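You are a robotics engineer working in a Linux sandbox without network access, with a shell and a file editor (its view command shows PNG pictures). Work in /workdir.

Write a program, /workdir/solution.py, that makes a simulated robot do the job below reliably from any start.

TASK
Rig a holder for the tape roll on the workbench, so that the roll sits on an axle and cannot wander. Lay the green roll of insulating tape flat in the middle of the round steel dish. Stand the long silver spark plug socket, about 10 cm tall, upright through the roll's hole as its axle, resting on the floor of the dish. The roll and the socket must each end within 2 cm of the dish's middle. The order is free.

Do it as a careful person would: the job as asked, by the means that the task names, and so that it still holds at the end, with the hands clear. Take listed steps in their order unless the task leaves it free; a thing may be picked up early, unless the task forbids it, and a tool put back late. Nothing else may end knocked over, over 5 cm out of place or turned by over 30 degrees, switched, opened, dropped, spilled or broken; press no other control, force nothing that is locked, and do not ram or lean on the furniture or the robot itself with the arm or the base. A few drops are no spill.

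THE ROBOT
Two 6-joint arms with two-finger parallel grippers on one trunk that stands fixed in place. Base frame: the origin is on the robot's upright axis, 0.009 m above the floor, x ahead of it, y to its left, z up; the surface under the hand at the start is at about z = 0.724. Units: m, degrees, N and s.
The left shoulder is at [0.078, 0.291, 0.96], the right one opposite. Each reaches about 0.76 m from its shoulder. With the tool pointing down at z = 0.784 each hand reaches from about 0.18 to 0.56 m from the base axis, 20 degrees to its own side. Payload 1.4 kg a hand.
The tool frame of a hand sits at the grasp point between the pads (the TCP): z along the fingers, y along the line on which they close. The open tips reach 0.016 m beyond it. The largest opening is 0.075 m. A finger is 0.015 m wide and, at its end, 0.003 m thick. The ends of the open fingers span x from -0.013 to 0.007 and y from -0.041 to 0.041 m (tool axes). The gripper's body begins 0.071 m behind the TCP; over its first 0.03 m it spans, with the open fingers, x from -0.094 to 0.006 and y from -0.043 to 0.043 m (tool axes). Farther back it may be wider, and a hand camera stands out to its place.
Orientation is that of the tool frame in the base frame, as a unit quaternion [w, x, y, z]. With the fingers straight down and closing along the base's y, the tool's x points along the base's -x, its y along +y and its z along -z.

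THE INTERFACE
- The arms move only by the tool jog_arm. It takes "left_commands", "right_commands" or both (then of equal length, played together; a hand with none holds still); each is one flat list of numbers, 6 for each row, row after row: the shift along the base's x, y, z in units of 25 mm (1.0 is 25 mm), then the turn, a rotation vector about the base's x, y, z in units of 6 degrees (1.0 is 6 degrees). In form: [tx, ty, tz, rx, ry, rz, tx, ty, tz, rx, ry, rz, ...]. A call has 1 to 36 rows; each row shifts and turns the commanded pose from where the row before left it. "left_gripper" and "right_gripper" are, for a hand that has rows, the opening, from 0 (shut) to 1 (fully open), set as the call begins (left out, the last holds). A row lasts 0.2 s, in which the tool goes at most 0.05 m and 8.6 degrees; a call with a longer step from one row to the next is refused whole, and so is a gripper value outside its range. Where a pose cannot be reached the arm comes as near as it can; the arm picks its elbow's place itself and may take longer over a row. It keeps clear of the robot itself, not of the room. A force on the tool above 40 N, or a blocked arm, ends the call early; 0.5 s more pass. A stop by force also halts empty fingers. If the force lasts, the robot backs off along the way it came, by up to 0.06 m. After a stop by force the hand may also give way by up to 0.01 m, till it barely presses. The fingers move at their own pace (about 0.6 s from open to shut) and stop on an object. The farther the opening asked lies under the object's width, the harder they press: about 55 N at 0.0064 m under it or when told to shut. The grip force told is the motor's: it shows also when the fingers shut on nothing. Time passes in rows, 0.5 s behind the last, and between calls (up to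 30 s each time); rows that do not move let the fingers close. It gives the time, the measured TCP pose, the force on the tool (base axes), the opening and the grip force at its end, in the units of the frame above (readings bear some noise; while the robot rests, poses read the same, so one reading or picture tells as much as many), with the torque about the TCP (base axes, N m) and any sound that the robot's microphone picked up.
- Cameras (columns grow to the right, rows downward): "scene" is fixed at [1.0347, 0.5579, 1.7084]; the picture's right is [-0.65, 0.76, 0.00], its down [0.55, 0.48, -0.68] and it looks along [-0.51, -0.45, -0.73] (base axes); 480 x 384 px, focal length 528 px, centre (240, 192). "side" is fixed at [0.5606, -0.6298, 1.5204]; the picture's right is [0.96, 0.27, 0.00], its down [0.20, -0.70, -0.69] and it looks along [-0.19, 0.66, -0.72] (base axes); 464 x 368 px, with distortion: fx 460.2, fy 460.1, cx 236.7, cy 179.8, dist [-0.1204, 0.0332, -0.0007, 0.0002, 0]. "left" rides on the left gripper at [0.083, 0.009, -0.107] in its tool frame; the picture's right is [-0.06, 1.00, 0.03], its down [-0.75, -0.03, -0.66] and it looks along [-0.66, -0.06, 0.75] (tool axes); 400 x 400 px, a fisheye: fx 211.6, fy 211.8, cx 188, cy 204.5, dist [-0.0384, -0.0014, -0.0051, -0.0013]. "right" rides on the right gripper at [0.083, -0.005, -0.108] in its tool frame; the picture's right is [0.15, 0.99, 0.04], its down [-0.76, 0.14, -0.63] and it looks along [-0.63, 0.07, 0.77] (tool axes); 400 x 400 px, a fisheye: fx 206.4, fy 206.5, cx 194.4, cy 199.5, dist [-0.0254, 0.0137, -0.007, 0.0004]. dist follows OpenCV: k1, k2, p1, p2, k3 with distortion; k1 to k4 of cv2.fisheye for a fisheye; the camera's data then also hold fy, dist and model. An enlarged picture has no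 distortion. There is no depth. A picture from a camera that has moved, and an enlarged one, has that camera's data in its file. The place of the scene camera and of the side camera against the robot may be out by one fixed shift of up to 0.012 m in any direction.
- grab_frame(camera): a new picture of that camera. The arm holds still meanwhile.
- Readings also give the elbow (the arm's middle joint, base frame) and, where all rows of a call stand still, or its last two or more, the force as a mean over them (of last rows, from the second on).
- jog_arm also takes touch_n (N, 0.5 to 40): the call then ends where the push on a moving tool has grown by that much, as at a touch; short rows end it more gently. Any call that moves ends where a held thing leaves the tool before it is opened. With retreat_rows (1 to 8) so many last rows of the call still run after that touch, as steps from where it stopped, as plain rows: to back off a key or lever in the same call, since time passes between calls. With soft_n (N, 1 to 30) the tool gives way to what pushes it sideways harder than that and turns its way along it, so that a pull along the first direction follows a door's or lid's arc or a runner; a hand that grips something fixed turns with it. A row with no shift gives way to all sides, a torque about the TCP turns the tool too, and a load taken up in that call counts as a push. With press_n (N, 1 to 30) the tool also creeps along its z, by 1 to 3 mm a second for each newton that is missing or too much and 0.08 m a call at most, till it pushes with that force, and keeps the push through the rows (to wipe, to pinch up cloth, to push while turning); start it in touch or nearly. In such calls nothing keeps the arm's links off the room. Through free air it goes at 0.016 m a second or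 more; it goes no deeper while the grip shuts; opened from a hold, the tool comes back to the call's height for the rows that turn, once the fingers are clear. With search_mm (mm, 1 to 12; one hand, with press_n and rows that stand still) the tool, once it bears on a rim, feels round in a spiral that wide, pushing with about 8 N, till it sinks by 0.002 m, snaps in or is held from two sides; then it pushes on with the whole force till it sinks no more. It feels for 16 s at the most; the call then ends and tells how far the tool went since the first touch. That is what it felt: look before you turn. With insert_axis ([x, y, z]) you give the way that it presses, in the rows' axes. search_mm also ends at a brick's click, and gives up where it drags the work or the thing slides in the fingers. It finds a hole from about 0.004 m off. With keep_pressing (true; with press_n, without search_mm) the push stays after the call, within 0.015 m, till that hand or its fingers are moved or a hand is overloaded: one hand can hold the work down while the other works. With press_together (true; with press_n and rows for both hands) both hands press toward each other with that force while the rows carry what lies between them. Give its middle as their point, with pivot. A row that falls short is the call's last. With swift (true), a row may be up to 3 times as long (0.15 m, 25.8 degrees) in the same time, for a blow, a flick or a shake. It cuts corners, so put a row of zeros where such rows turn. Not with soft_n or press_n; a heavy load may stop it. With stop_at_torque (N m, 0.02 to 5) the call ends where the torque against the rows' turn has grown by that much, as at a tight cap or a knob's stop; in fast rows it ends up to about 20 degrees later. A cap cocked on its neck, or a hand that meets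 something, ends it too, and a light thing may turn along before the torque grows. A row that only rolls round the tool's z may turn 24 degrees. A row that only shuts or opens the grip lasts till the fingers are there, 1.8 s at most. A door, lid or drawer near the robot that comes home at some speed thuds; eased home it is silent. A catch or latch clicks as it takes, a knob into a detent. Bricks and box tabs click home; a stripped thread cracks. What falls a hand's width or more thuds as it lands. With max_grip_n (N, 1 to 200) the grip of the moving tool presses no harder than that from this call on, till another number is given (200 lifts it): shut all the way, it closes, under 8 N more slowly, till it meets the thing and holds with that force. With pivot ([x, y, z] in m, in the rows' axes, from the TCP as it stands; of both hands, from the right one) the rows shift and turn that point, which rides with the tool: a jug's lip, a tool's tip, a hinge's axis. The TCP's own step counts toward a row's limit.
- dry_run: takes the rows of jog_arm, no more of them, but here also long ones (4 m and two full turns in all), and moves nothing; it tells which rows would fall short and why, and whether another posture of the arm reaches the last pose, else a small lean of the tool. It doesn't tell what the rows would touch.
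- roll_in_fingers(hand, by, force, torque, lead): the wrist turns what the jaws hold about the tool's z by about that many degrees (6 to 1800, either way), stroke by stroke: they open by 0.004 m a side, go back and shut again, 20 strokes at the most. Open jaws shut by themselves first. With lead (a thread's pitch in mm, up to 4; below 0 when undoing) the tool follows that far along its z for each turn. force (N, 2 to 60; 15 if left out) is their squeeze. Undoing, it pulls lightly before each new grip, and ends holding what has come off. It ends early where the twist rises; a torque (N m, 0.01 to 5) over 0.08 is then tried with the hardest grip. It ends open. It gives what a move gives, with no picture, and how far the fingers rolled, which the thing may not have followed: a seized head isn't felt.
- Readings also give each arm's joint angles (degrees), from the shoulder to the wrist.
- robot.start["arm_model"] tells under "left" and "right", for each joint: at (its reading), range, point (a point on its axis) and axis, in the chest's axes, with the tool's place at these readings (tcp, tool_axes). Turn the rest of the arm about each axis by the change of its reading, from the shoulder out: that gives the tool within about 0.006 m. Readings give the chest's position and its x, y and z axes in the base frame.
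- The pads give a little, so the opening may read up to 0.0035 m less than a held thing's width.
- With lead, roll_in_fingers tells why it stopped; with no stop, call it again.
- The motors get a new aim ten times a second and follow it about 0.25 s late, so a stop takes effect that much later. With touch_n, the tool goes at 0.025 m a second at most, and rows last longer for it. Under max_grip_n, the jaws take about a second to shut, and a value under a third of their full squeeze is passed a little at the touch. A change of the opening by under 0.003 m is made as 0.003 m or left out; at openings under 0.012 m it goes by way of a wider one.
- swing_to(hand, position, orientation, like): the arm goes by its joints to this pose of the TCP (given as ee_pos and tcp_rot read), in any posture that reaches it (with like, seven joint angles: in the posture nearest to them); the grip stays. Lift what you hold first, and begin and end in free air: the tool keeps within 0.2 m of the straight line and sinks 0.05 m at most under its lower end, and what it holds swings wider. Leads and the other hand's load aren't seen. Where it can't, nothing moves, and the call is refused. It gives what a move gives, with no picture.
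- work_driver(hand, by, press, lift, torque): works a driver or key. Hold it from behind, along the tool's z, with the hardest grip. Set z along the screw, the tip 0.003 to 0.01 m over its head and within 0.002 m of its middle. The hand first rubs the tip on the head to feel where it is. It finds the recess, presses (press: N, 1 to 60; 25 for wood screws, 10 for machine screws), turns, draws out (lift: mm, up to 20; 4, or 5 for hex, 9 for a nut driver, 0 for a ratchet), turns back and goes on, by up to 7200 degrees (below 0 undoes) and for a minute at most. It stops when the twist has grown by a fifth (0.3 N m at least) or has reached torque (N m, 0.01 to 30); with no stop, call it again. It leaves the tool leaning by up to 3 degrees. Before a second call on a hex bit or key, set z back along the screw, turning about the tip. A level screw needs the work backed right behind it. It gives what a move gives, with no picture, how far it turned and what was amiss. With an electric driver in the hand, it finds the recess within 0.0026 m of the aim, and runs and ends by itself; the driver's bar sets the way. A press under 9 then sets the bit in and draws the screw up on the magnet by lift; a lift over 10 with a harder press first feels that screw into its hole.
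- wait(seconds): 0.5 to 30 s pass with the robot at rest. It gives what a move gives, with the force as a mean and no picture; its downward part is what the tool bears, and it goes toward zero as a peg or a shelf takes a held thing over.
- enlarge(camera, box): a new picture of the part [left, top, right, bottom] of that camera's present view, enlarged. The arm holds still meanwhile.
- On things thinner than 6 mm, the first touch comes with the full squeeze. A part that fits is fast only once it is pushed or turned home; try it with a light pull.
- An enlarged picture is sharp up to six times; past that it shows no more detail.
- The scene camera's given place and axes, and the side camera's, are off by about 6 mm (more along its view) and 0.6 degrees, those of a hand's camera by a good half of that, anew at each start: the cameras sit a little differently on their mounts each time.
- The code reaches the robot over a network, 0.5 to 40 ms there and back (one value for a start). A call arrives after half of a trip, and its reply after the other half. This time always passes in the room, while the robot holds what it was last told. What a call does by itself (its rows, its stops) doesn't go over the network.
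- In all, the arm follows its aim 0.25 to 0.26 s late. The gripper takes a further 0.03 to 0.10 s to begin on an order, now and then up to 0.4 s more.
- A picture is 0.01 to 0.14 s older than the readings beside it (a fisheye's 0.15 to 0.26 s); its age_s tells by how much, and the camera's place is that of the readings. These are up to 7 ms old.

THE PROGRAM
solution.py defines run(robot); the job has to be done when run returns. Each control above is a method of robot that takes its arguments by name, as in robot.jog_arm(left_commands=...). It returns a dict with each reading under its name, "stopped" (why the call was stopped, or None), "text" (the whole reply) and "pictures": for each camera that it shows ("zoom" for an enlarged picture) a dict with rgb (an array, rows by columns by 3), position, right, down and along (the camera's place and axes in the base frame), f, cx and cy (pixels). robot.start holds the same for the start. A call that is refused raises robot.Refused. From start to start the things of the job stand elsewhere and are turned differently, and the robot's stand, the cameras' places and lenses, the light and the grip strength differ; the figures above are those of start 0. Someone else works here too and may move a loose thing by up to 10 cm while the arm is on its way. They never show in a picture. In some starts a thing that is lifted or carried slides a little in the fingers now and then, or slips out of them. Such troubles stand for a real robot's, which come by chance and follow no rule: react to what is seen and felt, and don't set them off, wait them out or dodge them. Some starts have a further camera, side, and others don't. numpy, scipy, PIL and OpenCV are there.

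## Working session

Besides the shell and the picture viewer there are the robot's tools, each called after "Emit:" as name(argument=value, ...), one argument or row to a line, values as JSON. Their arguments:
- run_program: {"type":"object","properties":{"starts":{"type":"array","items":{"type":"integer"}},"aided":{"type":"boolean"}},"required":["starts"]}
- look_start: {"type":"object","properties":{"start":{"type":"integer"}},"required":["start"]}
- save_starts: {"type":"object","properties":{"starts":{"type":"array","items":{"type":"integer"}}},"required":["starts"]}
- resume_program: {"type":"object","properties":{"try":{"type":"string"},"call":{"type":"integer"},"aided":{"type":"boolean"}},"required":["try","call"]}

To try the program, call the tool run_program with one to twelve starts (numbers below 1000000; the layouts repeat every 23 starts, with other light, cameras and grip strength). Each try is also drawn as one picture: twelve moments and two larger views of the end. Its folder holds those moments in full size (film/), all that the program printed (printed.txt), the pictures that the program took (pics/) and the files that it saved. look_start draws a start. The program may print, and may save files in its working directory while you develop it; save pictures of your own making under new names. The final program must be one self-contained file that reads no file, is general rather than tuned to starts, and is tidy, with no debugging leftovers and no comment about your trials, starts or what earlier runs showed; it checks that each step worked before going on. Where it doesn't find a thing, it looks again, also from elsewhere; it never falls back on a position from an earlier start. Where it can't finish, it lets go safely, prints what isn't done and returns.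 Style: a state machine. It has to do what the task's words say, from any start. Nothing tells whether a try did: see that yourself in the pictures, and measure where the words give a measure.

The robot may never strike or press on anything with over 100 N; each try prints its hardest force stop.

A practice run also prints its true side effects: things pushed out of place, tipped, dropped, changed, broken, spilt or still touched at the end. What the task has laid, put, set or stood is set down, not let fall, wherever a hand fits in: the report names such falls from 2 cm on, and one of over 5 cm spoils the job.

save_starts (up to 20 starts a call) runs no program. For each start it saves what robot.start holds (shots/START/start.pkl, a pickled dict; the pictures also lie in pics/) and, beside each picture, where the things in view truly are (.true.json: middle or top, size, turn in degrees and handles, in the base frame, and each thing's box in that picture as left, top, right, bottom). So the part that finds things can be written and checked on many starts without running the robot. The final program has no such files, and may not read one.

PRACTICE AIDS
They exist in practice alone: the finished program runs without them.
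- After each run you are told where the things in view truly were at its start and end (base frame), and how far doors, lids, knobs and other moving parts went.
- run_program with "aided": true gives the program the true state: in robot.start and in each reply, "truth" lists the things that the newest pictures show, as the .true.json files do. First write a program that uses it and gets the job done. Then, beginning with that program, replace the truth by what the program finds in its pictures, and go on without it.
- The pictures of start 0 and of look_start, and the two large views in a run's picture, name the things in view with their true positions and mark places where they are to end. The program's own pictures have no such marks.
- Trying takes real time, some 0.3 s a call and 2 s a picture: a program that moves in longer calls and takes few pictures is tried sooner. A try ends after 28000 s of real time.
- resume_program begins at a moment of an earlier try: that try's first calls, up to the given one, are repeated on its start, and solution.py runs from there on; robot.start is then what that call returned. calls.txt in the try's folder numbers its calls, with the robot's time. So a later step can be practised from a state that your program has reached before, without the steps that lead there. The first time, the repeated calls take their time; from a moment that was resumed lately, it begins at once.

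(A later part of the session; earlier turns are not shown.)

```bash
cd /workdir && sed -n 995,1445p solution.py
```

```text
# ---------------------------------------------------------------- the job

class State(Enum):
    SURVEY = auto()
    DECIDE = auto()
    PICK = auto()
    TIP_OVER = auto()
    STROKE = auto()
    SET_ASIDE = auto()
    LAY = auto()
    INSERT = auto()
    WITHDRAW = auto()
    GIVE_UP = auto()
    PUT_BACK = auto()
    END = auto()


class Rigging:
    """The state machine. Each state is the method of its name and returns the next state."""

    MAX_SETBACKS, MAX_CARRIES = 20, 30
    CENTRED = 0.016  # from the dish's middle; leaves a margin for the cameras

    def __init__(self, robot):
        self.robot = robot
        self.hands = [Hand(robot, name) for name in ("left", "right")]
        self.cameras = [Camera(robot, name) for name in ("scene", "side") if name in robot.start["pictures"]]
        self.bench = self.scale = None
        self.things = {}
        self.corners = None  # where the things first stood
        self.job = None
        self.held = None  # the carried thing, in tool axes
        self.dropped = set()  # the things that have slipped out and not been set down since
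        self.carries = self.setbacks = 0

    def run(self):
        state = State.SURVEY
        while state is not State.END:
            state = self.attempt(state)

    def attempt(self, state):
        try:
            return getattr(self, state.name.lower())()
        except (Trouble, self.robot.Refused) as trouble:
            print(f"{state.name}: {trouble}")
        if self.job:
            self.job.hand.unlucky.append(self.job.hand.rot[:, 1])
        self.setbacks += 1
        return State.WITHDRAW if self.setbacks < self.MAX_SETBACKS else State.GIVE_UP

    # ---- states

    def survey(self):
        """Find all that is not in the hand, if need be from other viewpoints."""
        missing = [kind for kind in (DISH, TAPE, SOCKET) if not (self.held and kind is self.job.kind)]
        for cameras in self.viewpoints():
            if self.bench or self.gauge(cameras):
                missing = [kind for kind in missing if not self.locate(kind, cameras)]
            if not missing:
                if not self.corners:
                    self.corners = [self.things[kind].foot for kind in (DISH, TAPE, SOCKET)]
                    self.tie_cameras()
                return State.DECIDE
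        print("Not found:", ", ".join(kind.name for kind in missing))
        self.things = without(self.things, *missing)
        return State.GIVE_UP

    def decide(self):
        if not self.held:
            if not self.undone():
                print("Done: the roll lies in the middle of the dish and the socket stands through it.")
                return State.END
            self.carries += 1
            if self.carries > self.MAX_CARRIES:
                return State.GIVE_UP
            if not self.things[TAPE].upright:
                self.job = cheapest(shove for hand in self.hands for shove in shoves(hand, self.things))
                return State.TIP_OVER
            planner = Planner(self.hands, self.things, self.cameras[0].frame(), self.corners)
            if self.things[SOCKET].upright:
                laid = self.in_dish(self.things[TAPE].foot) and TAPE not in self.dropped
                self.job = planner.toward_dish(SOCKET if laid else TAPE)
            else:
                self.job = cheapest(planner.rightings())
            return State.PICK
        if self.job.aside:
            return State.SET_ASIDE
        return State.LAY if self.job.kind is TAPE else State.INSERT

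    def pick(self):
        kind, hand = self.job.kind, self.job.hand
        body = self.things[kind]
        rot = self.best_grasp()[1]
        steep = rot @ turn([0, np.radians(max(lean_against(rot[2]) - 35, 0)), 0])
        if body.upright:
            self.find_from_above(kind, steep)
        else:
            self.find_lying(steep)
        pos, rot = self.best_grasp()
        self.travel(hand, pos, rot)
        self.watch_neighbours(pos, kind)
        if body.upright:
            hover = max(0.05 if kind is TAPE else 0.07, body.at(kind.height)[2] + 0.06 - (pos + rot @ hand.lens)[2])
            hand.move(self.drawn_back(kind, pos + hover * UP, rot, 45), rot)
            self.align(kind)
        if kind is TAPE and hand.shortfall(pos, rot) > 0.007 and not self.in_dish(body.foot):
            self.job = hook(hand, self.things)
            return State.STROKE
        if hand.shortfall(pos, rot) > 0.012:
            raise Trouble(f"the {kind.name} is out of this grasp's reach")
        hand.settle(pos + 0.04 * UP, rot, 0.002)
        doubt = 0.0 if body.upright else 0.006
        if hand.lower(pos - doubt * UP, rot) > 0.008 + 2 * doubt:
            raise Trouble(f"the fingers did not get down round the {kind.name}")
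        gentle = kind is TAPE and kind not in self.dropped
        hand.grip(0.0, kind.weight * self.scale ** 3, max_grip_n=30 if gentle else 200)
        self.held = body.gripped(hand.pos, hand.rot)
        self.held.foot[1] = 0.0  # the jaws have centred it
        self.check_grip()
        self.rise(hand)
        self.check_grip()
        return State.DECIDE

    def tip_over(self):
        """Get ready to push a roll flat that has come to stand on its tread."""
        self.take_bearings()
        self.watch_neighbours(self.job.start)
        return State.STROKE

    def stroke(self):
        """Push the roll flat, or draw it within reach of a grasp."""
        _, _, hand, start, way, rot, opening = self.job
        self.travel(hand, start, rot)
        hand.grip(opening)
        hand.settle(start + 0.03 * UP, rot, 0.003)
        gap = hand.lower(start, rot)
        if gap > 0.02:
            raise Trouble("the finger did not get down to the roll")
        hand.move(start + way + max(gap, 0) * UP, rot, 0.03)
        return State.WITHDRAW

    def set_aside(self):
        """Put the held thing on a bare spot, for another grasp or to clear the way."""
        hand = self.job.hand
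        pos, rot = self.stance(self.job.aside, without(self.things, self.job.kind))
        self.travel(hand, pos, rot)
        self.watch_neighbours(pos)
        hand.settle(pos + 0.045 * UP, rot, 0.005)
        self.set_down(pos, rot, doubt=0.04)
        return State.WITHDRAW

    def lay(self):
        hand = self.job.hand
        pos, rot = self.come_over_dish(TILTS)
        hand.move(pos + 0.075 * UP, rot)
        self.align(DISH)
        pos, rot = self.stance(self.seat(), without(self.things, TAPE, DISH), TILTS)
        hand.settle(pos + 0.04 * UP, rot, 0.003)
        self.set_down(pos, rot)
        return State.WITHDRAW

    def insert(self):
        hand, tape = self.job.hand, self.things[TAPE]
        rot = self.come_over_dish()[1]

        def pose(foot):
            upright = turn(np.cross(rot @ self.held.axis, UP)) @ rot
            return foot - upright @ self.held.foot, upright

        hole = tape.at(TAPE_H)
        for look in range(12):
            pos, upright = pose(hole + (0.012 if look else 0.035) * UP)
            hand.settle(pos, upright, 0.001 if look else 0.003)
            self.measure_socket_and_roll()
            pos, upright = pose(tape.at(0.4 * TAPE_H))
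            if look and apart(pos, hand.pos) < 0.002 and hand.lower(pos, upright) < 0.005:
                break
        else:
            raise Trouble("the socket does not go into the roll's hole")
        pos, upright = pose(self.things[DISH].at(SEAT_H))
        steps = 2 + int(apart(pos, hand.pos) / 0.005)
        for step in np.linspace(hand.pos, pos + 0.006 * UP, steps)[1:]:
            hand.move(step, upright)  # the socket draws the roll to the very middle
        self.set_down(pos, upright)
        return State.WITHDRAW

    def withdraw(self):
        """Take the working hand up and out of the cameras' way."""
        if self.job:
            hand = self.job.hand
            if self.held and self.grip_holds():
                self.travel(hand, *self.stance(self.things[self.job.kind], {}))
            else:
                if self.held:
                    self.dropped.add(self.job.kind)
                self.held = None
                if hand.opening < 0.9 * JAW_OPEN:
                    hand.grip(1.0)
                self.park(hand, hand.home)
        return State.SURVEY

    def give_up(self):
        """Put back what is held, take the hand away and tell what is left to do."""
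        for _ in range(3):
            if self.held and self.grip_holds():
                self.attempt(State.PUT_BACK)
        self.attempt(State.WITHDRAW)
        print("Not done:", "; ".join(self.undone() or ["the result could not be confirmed"]))
        return State.END

    def put_back(self):
        """Lower the held thing where it was taken up."""
        pos, rot = self.stance(self.things[self.job.kind], without(self.things, self.job.kind))
        self.travel(self.job.hand, pos, rot)
        self.set_down(pos, rot, doubt=0.1)
        return State.WITHDRAW

    # ---- looking

    def viewpoints(self):
        """Cameras to search with: as the arms stand, then with each hand in turn looking round."""
        yield self.cameras
        for hand in self.hands:
            self.park(hand)
        for hand in self.hands:
            for outward in (40, 0, -35, 70):
                self.park(hand, np.sign(hand.base[1]) * outward)
                yield [*self.cameras, hand]
            self.park(hand)

    def gauge(self, cameras):
        """The bench's height and the things' scale, from how large the roll looks."""
        level = self.hands[0].base[2] - 0.16
        seen = list(filter(None, (camera.search(TAPE, Plan(), level, level / BENCH_H, 3, depth=0.1) for camera in cameras)))
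        if seen:
            self.scale = np.mean([body.view.eye[2] / (BENCH_H + (body.view.eye - body.foot)[2] / body.scale) for body in seen])
            self.bench = BENCH_H * self.scale
            self.things[TAPE] = self.resting(TAPE, seen[0])
        return bool(seen)

    def tie_cameras(self):
        """Make the further fixed camera agree with the first on a thing that both see."""
        for camera in self.cameras[1:]:
            for kind in (DISH, TAPE):
                ours, theirs = (self.search_near(kind, 1, viewer) for viewer in (self.cameras[0], camera))
                if ours and theirs:
                    camera.offset = self.resting(kind, theirs).foot - self.resting(kind, ours).foot
                    break

    def locate(self, kind, cameras):
        """Look where the thing was, then round there, where it may have fallen over, then everywhere."""
        def sightings(known):
            if known:
                yield from (camera.measure(kind, [known]) for camera in cameras)
            for plan in [Plan(known.foot[:2], (0.3, 0.3)), Plan()] if known else [Plan()]:
                for fallen in (False, True) if kind in FALLEN else (False,):
                    for camera in cameras:
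                        yield camera.search(kind, plan, self.bench, self.scale, 3 if known else 5, fallen=fallen)

        body = next(filter(None, sightings(self.things.get(kind))), None)
        if body:
            self.things[kind] = self.resting(kind, body)
        return body is not None

    def resting(self, kind, body):
        """The body, moved along its line of sight to the height of what it rests on."""
        def foot_on(floor):
            return flat(at_height(body.view.eye, body.at(kind.height), floor + kind.height * self.scale)) + floor * UP

        if body.upright:
            seated = foot_on(self.bench + SEAT_H * self.scale)
            return Body(seated if kind is not DISH and self.in_dish(seated) else foot_on(self.bench), UP, self.scale)
        if kind is TAPE:
            rise = self.scale * (TAPE_R * norm(flat(body.axis)) + TAPE_H / 2 * abs(body.axis[2]))
            low, high = (at_height(body.view.eye, mark(kind, body), self.bench + seat * self.scale + rise) for seat in (0, SEAT_H))
            return tipped_tape(high if self.in_dish(high) else low, body.axis, self.scale)
        foot, top = (flat(at_height(body.view.eye, body.at(end), self.bench + SOCKET_R * self.scale)) for end in (0, SOCKET_H))
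        return lying_socket((foot + top) / 2 + self.bench * UP, unit(top - foot), self.scale)

    def seat(self):
        return Body(self.things[DISH].at(SEAT_H), UP, self.scale)

    def in_dish(self, point):
        return DISH in self.things and apart(point, self.things[DISH].foot) < FLOOR_R * self.scale

    def undone(self):
        feet = {kind: body.foot for kind, body in without(self.things, *self.dropped).items() if body.upright}

        def near(a, b, distance):
            return a in feet and b in feet and apart(feet[a], feet[b]) < distance

        goals = {"the roll is not laid in the middle of the dish": near(TAPE, DISH, self.CENTRED),
                 "the socket is not stood through it there": near(SOCKET, DISH, self.CENTRED) and near(SOCKET, TAPE, 0.012)}
        return [text for text, reached in goals.items() if not reached]

    def drawn_back(self, kind, pos, rot, cone):
        """The place, back from this one, at which the thing is within that angle of the hand camera's axis."""
        hand = self.job.hand
        sight = rot @ hand.lens_axes[2]
        places = pos - np.outer(np.arange(0, 0.3, 0.01), unit(flat(sight)))
        cosines = unit(self.things[kind].at(kind.height / 2) - places - rot @ hand.lens) @ sight
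        return places[np.argmax(cosines > np.cos(np.radians(cone)))]

    def search_near(self, kind, tries, camera):
        foot = self.things[kind].foot
        return camera.search(kind, Plan(foot[:2], (0.16, 0.16)), foot[2], self.scale, tries)

    def look_down_on(self, kind, rot):
        hand = self.job.hand
        self.park(next(other for other in self.hands if other is not hand))
        above = flat(mark(kind, self.things[kind])) + self.cruising(hand, rot) * UP
        self.travel(hand, self.drawn_back(kind, above, rot, 36), rot)

    def find_from_above(self, kind, rot):
        """Bring the thing into the hand camera's view, and correct the hand's pose by it."""
        hand = self.job.hand
        self.look_down_on(kind, rot)
        seen = filter(None, [self.search_near(kind, 2, hand), hand.measure(kind, [self.things[kind]])])
        self.correct(kind, max(seen, key=lambda body: body.match, default=None), 0.045)

    def take_bearings(self):
        """Correct the hand's pose by the dish, whose outline is sharp from every side."""
        self.find_from_above(DISH, tool_axes(self.job.hand.heading_to(self.things[DISH].foot), 30))

    def find_lying(self, rot):
        """Correct the hand's pose by the dish, and then sideways by the lying socket."""
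        hand, known = self.job.hand, self.things[SOCKET]
        self.take_bearings()
        self.look_down_on(SOCKET, rot)
        view = hand.zoom(mark(SOCKET, known), 0.09)
        body = find_sheen(view, known)
        self.correct(SOCKET, body, 0.045)
        if fit_lying(view, body).axis @ known.axis < 0:
            self.things[SOCKET] = end_for_end(known)
            raise Trouble("the socket lies the other way round")

    def align(self, kind, levelling=1.0):
        """Correct the hand's pose by a close look at the thing."""
        hand = self.job.hand
        self.correct(kind, hand.measure(kind, [self.things[kind]]) or self.search_near(kind, 1, hand), 0.022, levelling)

    def correct(self, kind, body, leeway, levelling=1.0):
        """Make the hand's pose agree with its view of a thing whose pose is known."""
        hand, known = self.job.hand, self.things[kind]
        if not body:
            raise Trouble(f"the hand's camera does not find the {kind.name}")
        tilt = np.cross(body.axis, known.axis)
        level = turn(tilt @ hand.rot * (0.5 if kind is SOCKET else levelling))
        error = hand.pos + hand.rot @ level @ hand.rot.T @ (mark(kind, body) - hand.pos) - mark(kind, known)
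        if norm(error) > leeway or norm(tilt) > 0.25:
            raise Trouble(f"the {kind.name} is not where it was")
        hand.skew, hand.offset = hand.skew @ level, hand.offset + error

    def watch_neighbours(self, place, *others):
        """Before the hand goes down, see that nothing near has been moved."""
        for kind, known in without(self.things, self.job.kind, *others).items():
            if apart(known.foot, place) < 0.28 + kind.radius and self.locate(kind, self.cameras):
                if apart(known.foot, self.things[kind].foot) > 0.015:
                    raise Trouble(f"the {kind.name} is not where it was")

    def measure_socket_and_roll(self):
        """See where the roll's hole is and how the socket sits in the fingers; it may have slid."""
        hand = self.job.hand
        self.check_grip()
        self.align(TAPE, levelling=0.0)
        known = self.held.carried(hand.pos, hand.rot)
        view = hand.zoom(known.at(0.4 * SOCKET_H), 0.065)
        socket = max((fit(view, shaft_outline, known.moved(np.r_[-slide * known.axis, 0, 0, 0]), 0.004, 3)
                      for slide in (0.0, 0.01)), key=lambda body: body.match)
        if socket.match > 0.35:
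            self.held = socket.gripped(hand.pos, hand.rot)

    # ---- moving

    def cruising(self, hand, rot):
        """The TCP's height at which hand and load pass over the things."""
        return self.bench + SOCKET_H * self.scale + 0.045 + hand.hang(rot) if self.bench else hand.base[2] + 0.08

    def rise(self, hand):
        for _ in range(2):
            height = self.cruising(hand, hand.rot)
            if hand.pos[2] < height - 0.012:
                hand.move(flat(hand.pos) + height * UP, hand.rot, 0.1)

    def travel(self, hand, pos, rot):
        """Rise, then go over the things to above that place."""
        self.rise(hand)
        hand.move(flat(pos) + max(pos[2], self.cruising(hand, rot)) * UP, rot)

    def park(self, hand, heading=None):
        """Hold the hand high and near its shoulder; by default turned outward."""
        if heading is None:
            heading = np.sign(hand.base[1]) * 40
        rot = tool_axes(heading, 20)
        pos = flat(hand.base) + turn(np.radians(heading) * UP) @ [0.28, 0, self.cruising(hand, rot) + 0.09]
        if norm(hand.pos - pos) > 0.03:
            self.travel(hand, pos, rot)

    def best_grasp(self):
        kind = self.job.kind
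        pos, rot, cost = grasps(self.job.hand, kind, self.things[kind], self.things, self.job.leans)
        best = np.unravel_index(np.argmin(cost + self.job.onward[:, None]), cost.shape)
        return pos[best], rot[best]

    def stance(self, goal, things, tilts=np.zeros(1)):
        """The best pose of the hand that brings the held thing to that goal."""
        hand = self.job.hand
        rot = holds(hand, goal, lean_against(self.held.axis) + tilts)
        pos = goal.foot - rot @ self.held.foot
        scraping = np.maximum(self.bench + 0.001 + hand.hang(rot) - pos[..., 2], 0) * (tilts[:, None] > 0)
        cost = strain(hand, pos, rot, things) + 0.1 * tilts[:, None] + 500 * scraping
        best = np.unravel_index(np.argmin(cost), cost.shape)
        return pos[best], rot[best]

    def come_over_dish(self, *tilts):
        """Find the dish with the hand's camera and go above it; tell the pose that ends in its middle."""
        seat, things = self.seat(), without(self.things, self.job.kind, TAPE, DISH)
        self.find_from_above(DISH, self.stance(seat, things, *tilts)[1])
        self.watch_neighbours(seat.foot, TAPE, DISH)
        pos, rot = self.stance(seat, things, *tilts)
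        if self.job.hand.shortfall(pos, rot) > (0.015 if self.job.kind is TAPE else 0.003):
            self.job = self.job._replace(aside=self.things[self.job.kind])
            raise Trouble("the dish is out of this grasp's reach")
        self.travel(self.job.hand, pos, rot)
        self.check_grip()
        return pos, rot

    def set_down(self, pos, rot, doubt=0.02):
        """Lower the held thing until it is borne, near the height expected, and only then let go."""
        hand = self.job.hand
        skid = 0.002 * unit(flat(pos - hand.base))  # the soft wrist yields outward as it presses
        gap = hand.lower(pos - skid - doubt * UP, rot) - doubt
        self.check_grip()
        if gap > doubt:
            raise Trouble(f"the {self.job.kind.name} has come to rest too high")
        left = self.held.carried(flat(hand.pos) + pos[2] * UP, hand.rot)
        self.things[self.job.kind] = Body(left.foot, UP if left.upright else flat(left.axis), self.scale)
        self.held, hand.unlucky = None, []
        self.dropped.discard(self.job.kind)
        hand.grip(1.0)

    def grip_holds(self):
        return -0.008 < self.job.hand.opening - 2 * self.job.kind.radius * self.scale < 0.003

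    def check_grip(self):
        if not self.grip_holds():
            raise Trouble(f"the {self.job.kind.name} is not in the fingers")


def run(robot):
    Rigging(robot).run()
```

Emit:
run_program(
  starts=[100,101,102,103,104,105,106,107,108,109,110,111],
  aided=false,
)

```text
start 100: the program ran to its end; ended at 88 s after 109 calls; force stops 0; side effects: none; picture: runs/032_start100/film.png
truly, at the start (base frame, m): insulating tape middle [0.503, 0.251, 0.802], turned -163.0 degrees; steel parts dish middle [0.519, 0.466, 0.814], turned 100.0 degrees; spark plug socket middle [0.402, 0.373, 0.842], turned 38.0 degrees; new spark plug middle [0.528, -0.343, 0.805], turned -36.0 degrees; spark plug carton middle [0.533, -0.336, 0.802], turned -126.0 degrees; wire brush middle [0.493, -0.412, 0.811], turned -86.0 degrees; ratchet middle [0.468, -0.086, 0.809], turned -98.0 degrees; new air filter middle [0.588, -0.432, 0.802], turned -96.0 degrees; extension bar middle [0.573, -0.136, 0.801], turned -76.0 degrees; funnel middle [0.691, -0.254, 0.86], turned -116.0 degrees; socket middle [0.557, -0.013, 0.806], turned -50.0 degrees; spare jack stand release lever middle [0.726, -0.451, 0.976], turned to -0.0 degrees (shut 0.0, open 48.0); spare jack stand middle [0.767, -0.469, 0.921], turned -82.0 degrees; spare jack stand post middle [0.765, -0.469, 1.004], slid to -0.0 (shut 0.0, open 0.139)
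truly, at the end (base frame, m): insulating tape middle [0.52, 0.466, 0.816], turned -147.0 degrees; steel parts dish middle [0.519, 0.466, 0.814], turned 100.0 degrees; spark plug socket middle [0.519, 0.465, 0.857], turned 46.0 degrees; wire brush middle [0.493, -0.412, 0.811], turned -86.0 degrees; new spark plug middle [0.528, -0.343, 0.805], turned -36.0 degrees; spark plug carton middle [0.533, -0.336, 0.802], turned -126.0 degrees; new air filter middle [0.588, -0.432, 0.802], turned -96.0 degrees
truly, parts that move: spare jack stand release lever turns from 0 (shut) to 48 (open) degrees: -0 at the start, -0 to -0 on the way, -0 at the end; spare jack stand post slides from 0 (shut) to 139 (open) mm: -0 at the start, -0 to -0 on the way, -0 at the end
Done: the roll lies in the middle of the dish and the socket stands through it.

start 101: the program ran to its end; ended at 94 s after 109 calls; force stops 0; side effects: none; picture: runs/032_start101/film.png
truly, at the start (base frame, m): insulating tape middle [0.391, -0.116, 0.788], turned 135.0 degrees; steel parts dish middle [0.686, 0.07, 0.8], turned 177.0 degrees; spark plug socket middle [0.475, 0.048, 0.828], turned -102.0 degrees; socket middle [0.397, -0.469, 0.793], turned -176.0 degrees; ratchet middle [0.314, -0.452, 0.794], turned -92.0 degrees
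truly, at the end (base frame, m): insulating tape middle [0.69, 0.071, 0.802], turned 165.0 degrees; steel parts dish middle [0.686, 0.07, 0.8], turned 177.0 degrees; spark plug socket middle [0.69, 0.072, 0.842], turned -80.0 degrees; ratchet middle [0.314, -0.452, 0.794], turned -92.0 degrees; socket middle [0.397, -0.469, 0.793], turned -176.0 degrees; extension bar middle [0.222, -0.599, 0.788], turned 176.0 degrees; new spark plug middle [0.151, -0.677, 0.791], turned -84.0 degrees; spark plug carton middle [0.159, -0.676, 0.787], turned -174.0 degrees; funnel middle [0.253, -0.784, 0.84], turned -97.0 degrees; lid middle [0.372, -0.857, 1.0], turned -147.0 degrees; wire brush middle [0.048, -0.69, 0.798], turned -135.0 degrees; motor oil bottle middle [0.372, -0.857, 0.893], turned -147.0 degrees; new air filter middle [0.093, -0.773, 0.788], turned -145.0 degrees; spare jack stand release lever middle [0.168, -0.887, 0.958], turned to -0.0 degrees (shut 0.0, open 48.0)
truly, parts that move: spare jack stand release lever turns from 0 (shut) to 48 (open) degrees: -0 at the start, -0 to -0 on the way, -0 at the end
Done: the roll lies in the middle of the dish and the socket stands through it.

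start 102: the program ran to its end; ended at 102 s after 114 calls; force stops 0; side effects: none; picture: runs/032_start102/film.png
truly, at the start (base frame, m): insulating tape middle [0.703, -0.047, 0.807], turned 46.0 degrees; steel parts dish middle [0.564, 0.153, 0.819], turned 9.0 degrees; spark plug socket middle [0.412, 0.109, 0.848], turned -66.0 degrees; ratchet middle [0.629, -0.376, 0.813], turned -37.0 degrees
truly, at the end (base frame, m): insulating tape middle [0.566, 0.155, 0.822], turned 66.0 degrees; steel parts dish middle [0.564, 0.153, 0.819], turned 9.0 degrees; spark plug socket middle [0.569, 0.154, 0.863], turned -54.0 degrees
Done: the roll lies in the middle of the dish and the socket stands through it.

start 103: the program ran to its end; ended at 156 s after 158 calls; force stops 0; side effects: none; picture: runs/032_start103/film.png
truly, at the start (base frame, m): insulating tape middle [0.283, 0.191, 0.719], turned -9.0 degrees; steel parts dish middle [0.528, 0.531, 0.729], turned -175.0 degrees; spark plug socket middle [0.254, 0.347, 0.755], turned -11.0 degrees; ratchet middle [0.37, -0.061, 0.726], turned -116.0 degrees; socket middle [0.485, 0.035, 0.723], turned -150.0 degrees; extension bar middle [0.5, -0.097, 0.718], turned -85.0 degrees; new spark plug middle [0.472, -0.273, 0.721], turned -4.0 degrees; spark plug carton middle [0.473, -0.265, 0.718], turned -94.0 degrees; funnel middle [0.601, -0.155, 0.765], turned -112.0 degrees
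truly, at the end (base frame, m): insulating tape middle [0.527, 0.533, 0.732], turned 91.0 degrees; steel parts dish middle [0.528, 0.531, 0.729], turned -175.0 degrees; spark plug socket middle [0.527, 0.53, 0.768], turned -124.0 degrees; wire brush middle [0.38, -0.367, 0.728], turned -67.0 degrees; sponge middle [0.51, -0.705, 0.914]; new air filter middle [0.502, -0.38, 0.719], turned -121.0 degrees; spare jack stand release lever middle [0.614, -0.378, 0.874], turned to -0.0 degrees (shut 0.0, open 48.0); new spark plug middle [0.472, -0.273, 0.721], turned -4.0 degrees; spark plug carton middle [0.473, -0.265, 0.718], turned -94.0 degrees; spare jack stand post middle [0.648, -0.396, 0.9], slid to -0.0 (shut 0.0, open 0.125); spare jack stand middle [0.65, -0.396, 0.825], turned -85.0 degrees; socket middle [0.485, 0.035, 0.723], turned -150.0 degrees
truly, parts that move: spare jack stand release lever turns from 0 (shut) to 48 (open) degrees: -0 at the start, -0 to -0 on the way, -0 at the end; spare jack stand post slides from 0 (shut) to 125 (open) mm: -0 at the start, -0 to -0 on the way, -0 at the end; jack stand release lever turns from 0 (shut) to 48 (open) degrees: -0 at the start, -0 to -0 on the way, -0 at the end; jack stand post slides from 0 (shut) to 125 (open) mm: 24.5 at the start, 24.5 to 24.5 on the way, 24.5 at the end
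PICK: stopped in row 5 (left hand): the held thing left the tool; the commanded pose is now the measured one
PICK: the hand's camera does not find the socket
Done: the roll lies in the middle of the dish and the socket stands through it.

start 104: the program ran to its end; ended at 115 s after 137 calls; force stops 0; side effects: none; picture: runs/032_start104/film.png
truly, at the start (base frame, m): insulating tape middle [0.544, 0.054, 0.828], turned 16.0 degrees; steel parts dish middle [0.485, 0.489, 0.841], turned -85.0 degrees; spark plug socket middle [0.536, 0.271, 0.87], turned 122.0 degrees; ratchet middle [0.592, -0.172, 0.836], turned -132.0 degrees; new spark plug middle [0.689, -0.423, 0.831], turned -1.0 degrees; spark plug carton middle [0.689, -0.414, 0.828], turned -91.0 degrees; wire brush middle [0.604, -0.52, 0.838], turned -91.0 degrees; extension bar middle [0.754, -0.242, 0.828], turned -77.0 degrees; socket middle [0.716, -0.12, 0.833], turned -50.0 degrees; new air filter middle [0.699, -0.549, 0.846], turned -101.0 degrees; plastic tub middle [0.802, 0.276, 0.864], turned -131.0 degrees; funnel middle [0.808, -0.425, 0.888], turned -136.0 degrees
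truly, at the end (base frame, m): insulating tape middle [0.487, 0.488, 0.843], turned 68.0 degrees; steel parts dish middle [0.485, 0.489, 0.841], turned -85.0 degrees; spark plug socket middle [0.488, 0.488, 0.885], turned 124.0 degrees; wire brush middle [0.604, -0.52, 0.838], turned -91.0 degrees
PICK: stopped in row 5 (left hand): the held thing left the tool; the commanded pose is now the measured one
Done: the roll lies in the middle of the dish and the socket stands through it.

start 105: the program ran to its end; ended at 97 s after 118 calls; force stops 0; side effects: none; picture: runs/032_start105/film.png
truly, at the start (base frame, m): insulating tape middle [0.491, 0.091, 0.708], turned 40.0 degrees; steel parts dish middle [0.684, 0.127, 0.719], turned 120.0 degrees; spark plug socket middle [0.559, 0.041, 0.743], turned 7.0 degrees; socket middle [0.456, -0.302, 0.712], turned -103.0 degrees; ratchet middle [0.402, -0.306, 0.715], turned -70.0 degrees
truly, at the end (base frame, m): insulating tape middle [0.687, 0.129, 0.721], turned 50.0 degrees; steel parts dish middle [0.684, 0.127, 0.719], turned 120.0 degrees; spark plug socket middle [0.686, 0.128, 0.756], turned 25.0 degrees; new spark plug middle [0.29, -0.511, 0.711], turned -33.0 degrees; wire brush middle [0.208, -0.498, 0.719], turned -113.0 degrees; spark plug carton middle [0.294, -0.505, 0.708], turned -123.0 degrees; spare jack stand release lever middle [0.333, -0.704, 0.86], turned to -0.0 degrees (shut 0.0, open 48.0); funnel middle [0.396, -0.6, 0.755], turned -158.0 degrees; spare jack stand post middle [0.35, -0.738, 0.885], slid to -0.0 (shut 0.0, open 0.122); new air filter middle [0.249, -0.629, 0.708], turned -145.0 degrees; extension bar middle [0.43, -0.449, 0.708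], turned -171.0 degrees; lid middle [0.543, -0.595, 0.898], turned 179.0 degrees; spare jack stand middle [0.351, -0.739, 0.812], turned -120.0 degrees; ratchet middle [0.402, -0.306, 0.715], turned -70.0 degrees; motor oil bottle middle [0.543, -0.595, 0.802], turned 179.0 degrees; socket middle [0.456, -0.302, 0.712], turned -103.0 degrees
truly, parts that move: spare jack stand release lever turns from 0 (shut) to 48 (open) degrees: -0 at the start, -0 to -0 on the way, -0 at the end; spare jack stand post slides from 0 (shut) to 122 (open) mm: -0 at the start, -0 to -0 on the way, -0 at the end
Done: the roll lies in the middle of the dish and the socket stands through it.

start 106: the program ran to its end; ended at 94 s after 111 calls; force stops 0; side effects: none; picture: runs/032_start106/film.png
truly, at the start (base frame, m): insulating tape middle [0.523, -0.206, 0.714], turned -142.0 degrees; steel parts dish middle [0.552, 0.167, 0.724], turned 87.0 degrees; spark plug socket middle [0.503, -0.017, 0.75], turned 154.0 degrees; ratchet middle [0.287, -0.396, 0.721], turned -159.0 degrees; extension bar middle [0.383, -0.507, 0.713], turned -177.0 degrees; socket middle [0.422, -0.365, 0.718], turned -158.0 degrees; new spark plug middle [0.296, -0.622, 0.717], turned -34.0 degrees; lid middle [0.487, -0.693, 0.906], turned -132.0 degrees; wire brush middle [0.177, -0.575, 0.724], turned -119.0 degrees; spark plug carton middle [0.3, -0.615, 0.714], turned -124.0 degrees; funnel middle [0.425, -0.606, 0.762], turned -112.0 degrees; spare jack stand release lever middle [0.293, -0.773, 0.868], turned to -0.0 degrees (shut 0.0, open 48.0); spare jack stand post middle [0.31, -0.807, 0.892], slid to -0.0 (shut 0.0, open 0.123); motor oil bottle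 middle [0.487, -0.693, 0.809], turned -132.0 degrees; new air filter middle [0.202, -0.709, 0.714], turned -114.0 degrees; spare jack stand middle [0.311, -0.808, 0.819], turned -120.0 degrees
truly, at the end (base frame, m): insulating tape middle [0.554, 0.169, 0.727], turned -115.0 degrees; steel parts dish middle [0.552, 0.167, 0.724], turned 87.0 degrees; spark plug socket middle [0.555, 0.169, 0.763], turned 164.0 degrees; ratchet middle [0.287, -0.396, 0.721], turned -159.0 degrees; extension bar middle [0.383, -0.507, 0.713], turned -177.0 degrees; new spark plug middle [0.296, -0.622, 0.717], turned -34.0 degrees; spark plug carton middle [0.3, -0.615, 0.714], turned -124.0 degrees; wire brush middle [0.177, -0.575, 0.724], turned -119.0 degrees; socket middle [0.422, -0.365, 0.718], turned -158.0 degrees; funnel middle [0.425, -0.606, 0.762], turned -112.0 degrees; lid middle [0.487, -0.693, 0.906], turned -132.0 degrees; spare jack stand release lever middle [0.293, -0.773, 0.868], turned to -0.0 degrees (shut 0.0, open 48.0); motor oil bottle middle [0.487, -0.693, 0.809], turned -132.0 degrees; new air filter middle [0.202, -0.709, 0.714], turned -114.0 degrees; spare jack stand post middle [0.31, -0.807, 0.892], slid to -0.0 (shut 0.0, open 0.123); spare jack stand middle [0.311, -0.808, 0.819], turned -120.0 degrees
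truly, parts that move: spare jack stand release lever turns from 0 (shut) to 48 (open) degrees: -0 at the start, -0 to -0 on the way, -0 at the end; spare jack stand post slides from 0 (shut) to 123 (open) mm: -0 at the start, -0 to -0 on the way, -0 at the end
Done: the roll lies in the middle of the dish and the socket stands through it.

start 107: the program ran to its end; ended at 107 s after 130 calls; force stops 0; side effects: none; picture: runs/032_start107/film.png
truly, at the start (base frame, m): insulating tape middle [0.445, 0.197, 0.706], turned -161.0 degrees; steel parts dish middle [0.516, 0.591, 0.717], turned -109.0 degrees; spark plug socket middle [0.357, 0.343, 0.742], turned 49.0 degrees; ratchet middle [0.495, 0.015, 0.712], turned -122.0 degrees; extension bar middle [0.574, -0.043, 0.706], turned -141.0 degrees; socket middle [0.596, 0.061, 0.711], turned -34.0 degrees; wire brush middle [0.478, -0.273, 0.715], turned -105.0 degrees
truly, at the end (base frame, m): 
PICK: the tape roll is not where it was
Done: the roll lies in the middle of the dish and the socket stands through it.

start 108: the program ran to its end; ended at 95 s after 113 calls; force stops 0; side effects: none; picture: runs/032_start108/film.png
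truly, at the start (base frame, m): insulating tape middle [0.502, -0.232, 0.752], turned -147.0 degrees; steel parts dish middle [0.517, 0.195, 0.763], turned -61.0 degrees; spark plug socket middle [0.38, 0.028, 0.789], turned 2.0 degrees
truly, at the end (base frame, m): insulating tape middle [0.521, 0.196, 0.765], turned -117.0 degrees; steel parts dish middle [0.517, 0.195, 0.763], turned -61.0 degrees; spark plug socket middle [0.518, 0.197, 0.802], turned 47.0 degrees; ratchet middle [0.525, -0.501, 0.758], turned -92.0 degrees; socket middle [0.634, -0.426, 0.756], turned -44.0 degrees; new spark plug middle [0.562, -0.722, 0.754], turned -19.0 degrees; spark plug carton middle [0.565, -0.714, 0.751], turned -109.0 degrees; extension bar middle [0.639, -0.562, 0.751], turned -131.0 degrees
truly, parts that move: jack stand release lever turns from 0 (shut) to 48 (open) degrees: -0 at the start, -0 to -0 on the way, -0 at the end; jack stand post slides from 0 (shut) to 127 (open) mm: 25.1 at the start, 25.1 to 25.1 on the way, 25.1 at the end
Done: the roll lies in the middle of the dish and the socket stands through it.

start 109: the program ran to its end; ended at 145 s after 151 calls; force stops 0; side effects: none; picture: runs/032_start109/film.png
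truly, at the start (base frame, m): insulating tape middle [0.52, -0.257, 0.727], turned -142.0 degrees; steel parts dish middle [0.727, 0.09, 0.738], turned 130.0 degrees; spark plug socket middle [0.572, 0.03, 0.763], turned 117.0 degrees; ratchet middle [0.347, -0.379, 0.733], turned -130.0 degrees; extension bar middle [0.376, -0.5, 0.727], turned -172.0 degrees; new spark plug middle [0.222, -0.63, 0.729], turned -32.0 degrees; funnel middle [0.366, -0.643, 0.776], turned -103.0 degrees; spark plug carton middle [0.226, -0.623, 0.726], turned -122.0 degrees; lid middle [0.41, -0.761, 0.92], turned -150.0 degrees; socket middle [0.445, -0.411, 0.731], turned -135.0 degrees; wire brush middle [0.154, -0.64, 0.736], turned -129.0 degrees; spare jack stand release lever middle [0.28, -0.808, 0.881], turned to -0.0 degrees (shut 0.0, open 48.0); new air filter middle [0.202, -0.711, 0.727], turned 41.0 degrees; motor oil bottle middle [0.41, -0.761, 0.822], turned -150.0 degrees; spare jack stand post middle [0.294, -0.844, 0.906], slid to -0.0 (shut 0.0, open 0.124); spare jack stand middle [0.295, -0.844, 0.833], turned -125.0 degrees
truly, at the end (base frame, m): insulating tape middle [0.729, 0.092, 0.74], turned -103.0 degrees; steel parts dish middle [0.727, 0.09, 0.738], turned 130.0 degrees; spark plug socket middle [0.729, 0.089, 0.776], turned 128.0 degrees; ratchet middle [0.347, -0.379, 0.733], turned -130.0 degrees; extension bar middle [0.376, -0.5, 0.727], turned -172.0 degrees; new spark plug middle [0.222, -0.63, 0.729], turned -32.0 degrees; funnel middle [0.366, -0.643, 0.776], turned -103.0 degrees; spark plug carton middle [0.226, -0.623, 0.726], turned -122.0 degrees; socket middle [0.445, -0.411, 0.731], turned -135.0 degrees; wire brush middle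 [0.154, -0.64, 0.736], turned -129.0 degrees; new air filter middle [0.202, -0.711, 0.727], turned 41.0 degrees; spare jack stand release lever middle [0.28, -0.808, 0.881], turned to -0.0 degrees (shut 0.0, open 48.0); motor oil bottle middle [0.41, -0.761, 0.822], turned -150.0 degrees; spare jack stand post middle [0.294, -0.844, 0.906], slid to -0.0 (shut 0.0, open 0.124); spare jack stand middle [0.295, -0.844, 0.833], turned -125.0 degrees
truly, parts that move: spare jack stand release lever turns from 0 (shut) to 48 (open) degrees: -0 at the start, -0 to -0 on the way, -0 at the end; spare jack stand post slides from 0 (shut) to 124 (open) mm: -0 at the start, -0 to -0 on the way, -0 at the end; red mower front right wheel turns from 0 (shut) to 360 (open) degrees: -0 at the start, -0 to -0 on the way, -0 at the end; jack stand release lever turns from 0 (shut) to 48 (open) degrees: -0 at the start, -0 to -0 on the way, -0 at the end; jack stand post slides from 0 (shut) to 124 (open) mm: 24.3 at the start, 24.3 to 24.3 on the way, 24.3 at the end
Done: the roll lies in the middle of the dish and the socket stands through it.

start 110: the program ran to its end; ended at 164 s after 192 calls; force stops 0; side effects: none; picture: runs/032_start110/film.png
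truly, at the start (base frame, m): insulating tape middle [0.656, -0.102, 0.74], turned -167.0 degrees; steel parts dish middle [0.695, 0.172, 0.752], turned 93.0 degrees; spark plug socket middle [0.467, 0.03, 0.777], turned 85.0 degrees; ratchet middle [0.308, -0.355, 0.746], turned -130.0 degrees; socket middle [0.43, -0.362, 0.745], turned -111.0 degrees; extension bar middle [0.346, -0.448, 0.741], turned -127.0 degrees
truly, at the end (base frame, m): insulating tape middle [0.699, 0.174, 0.754], turned -126.0 degrees; steel parts dish middle [0.695, 0.172, 0.752], turned 93.0 degrees; spark plug socket middle [0.7, 0.174, 0.791], turned 108.0 degrees; extension bar middle [0.346, -0.448, 0.741], turned -127.0 degrees; ratchet middle [0.308, -0.355, 0.746], turned -130.0 degrees; new spark plug middle [0.192, -0.582, 0.743], turned -69.0 degrees; funnel middle [0.318, -0.631, 0.793], turned -152.0 degrees; spark plug carton middle [0.2, -0.579, 0.739], turned -159.0 degrees; socket middle [0.43, -0.362, 0.745], turned -111.0 degrees; spare jack stand release lever middle [0.248, -0.746, 0.899], turned to -0.0 degrees (shut 0.0, open 48.0); wire brush middle [0.106, -0.56, 0.752], turned -152.0 degrees; spare jack stand post middle [0.261, -0.783, 0.925], slid to -0.0 (shut 0.0, open 0.127); lid middle [0.492, -0.72, 0.938], turned -88.0 degrees; new air filter middle [0.165, -0.673, 0.741], turned -150.0 degrees; spare jack stand middle [0.262, -0.784, 0.849], turned -127.0 degrees; motor oil bottle middle [0.492, -0.72, 0.838], turned -88.0 degrees
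truly, parts that move: spare jack stand post slides from 0 (shut) to 127 (open) mm: -0 at the start, -0 to -0 on the way, -0 at the end; spare jack stand release lever turns from 0 (shut) to 48 (open) degrees: -0 at the start, -0 to -0 on the way, -0 at the end
Done: the roll lies in the middle of the dish and the socket stands through it.

start 111: the program ran to its end; ended at 132 s after 131 calls; force stops 0; side effects: none; picture: runs/032_start111/film.png
truly, at the start (base frame, m): insulating tape middle [0.736, -0.28, 0.797], turned 141.0 degrees; steel parts dish middle [0.598, 0.136, 0.809], turned 88.0 degrees; spark plug socket middle [0.533, -0.179, 0.837], turned -91.0 degrees
truly, at the end (base frame, m): insulating tape middle [0.602, 0.137, 0.812], turned 175.0 degrees; steel parts dish middle [0.598, 0.136, 0.809], turned 88.0 degrees; spark plug socket middle [0.605, 0.135, 0.851], turned -80.0 degrees
Done: the roll lies in the middle of the dish and the socket stands through it.
```

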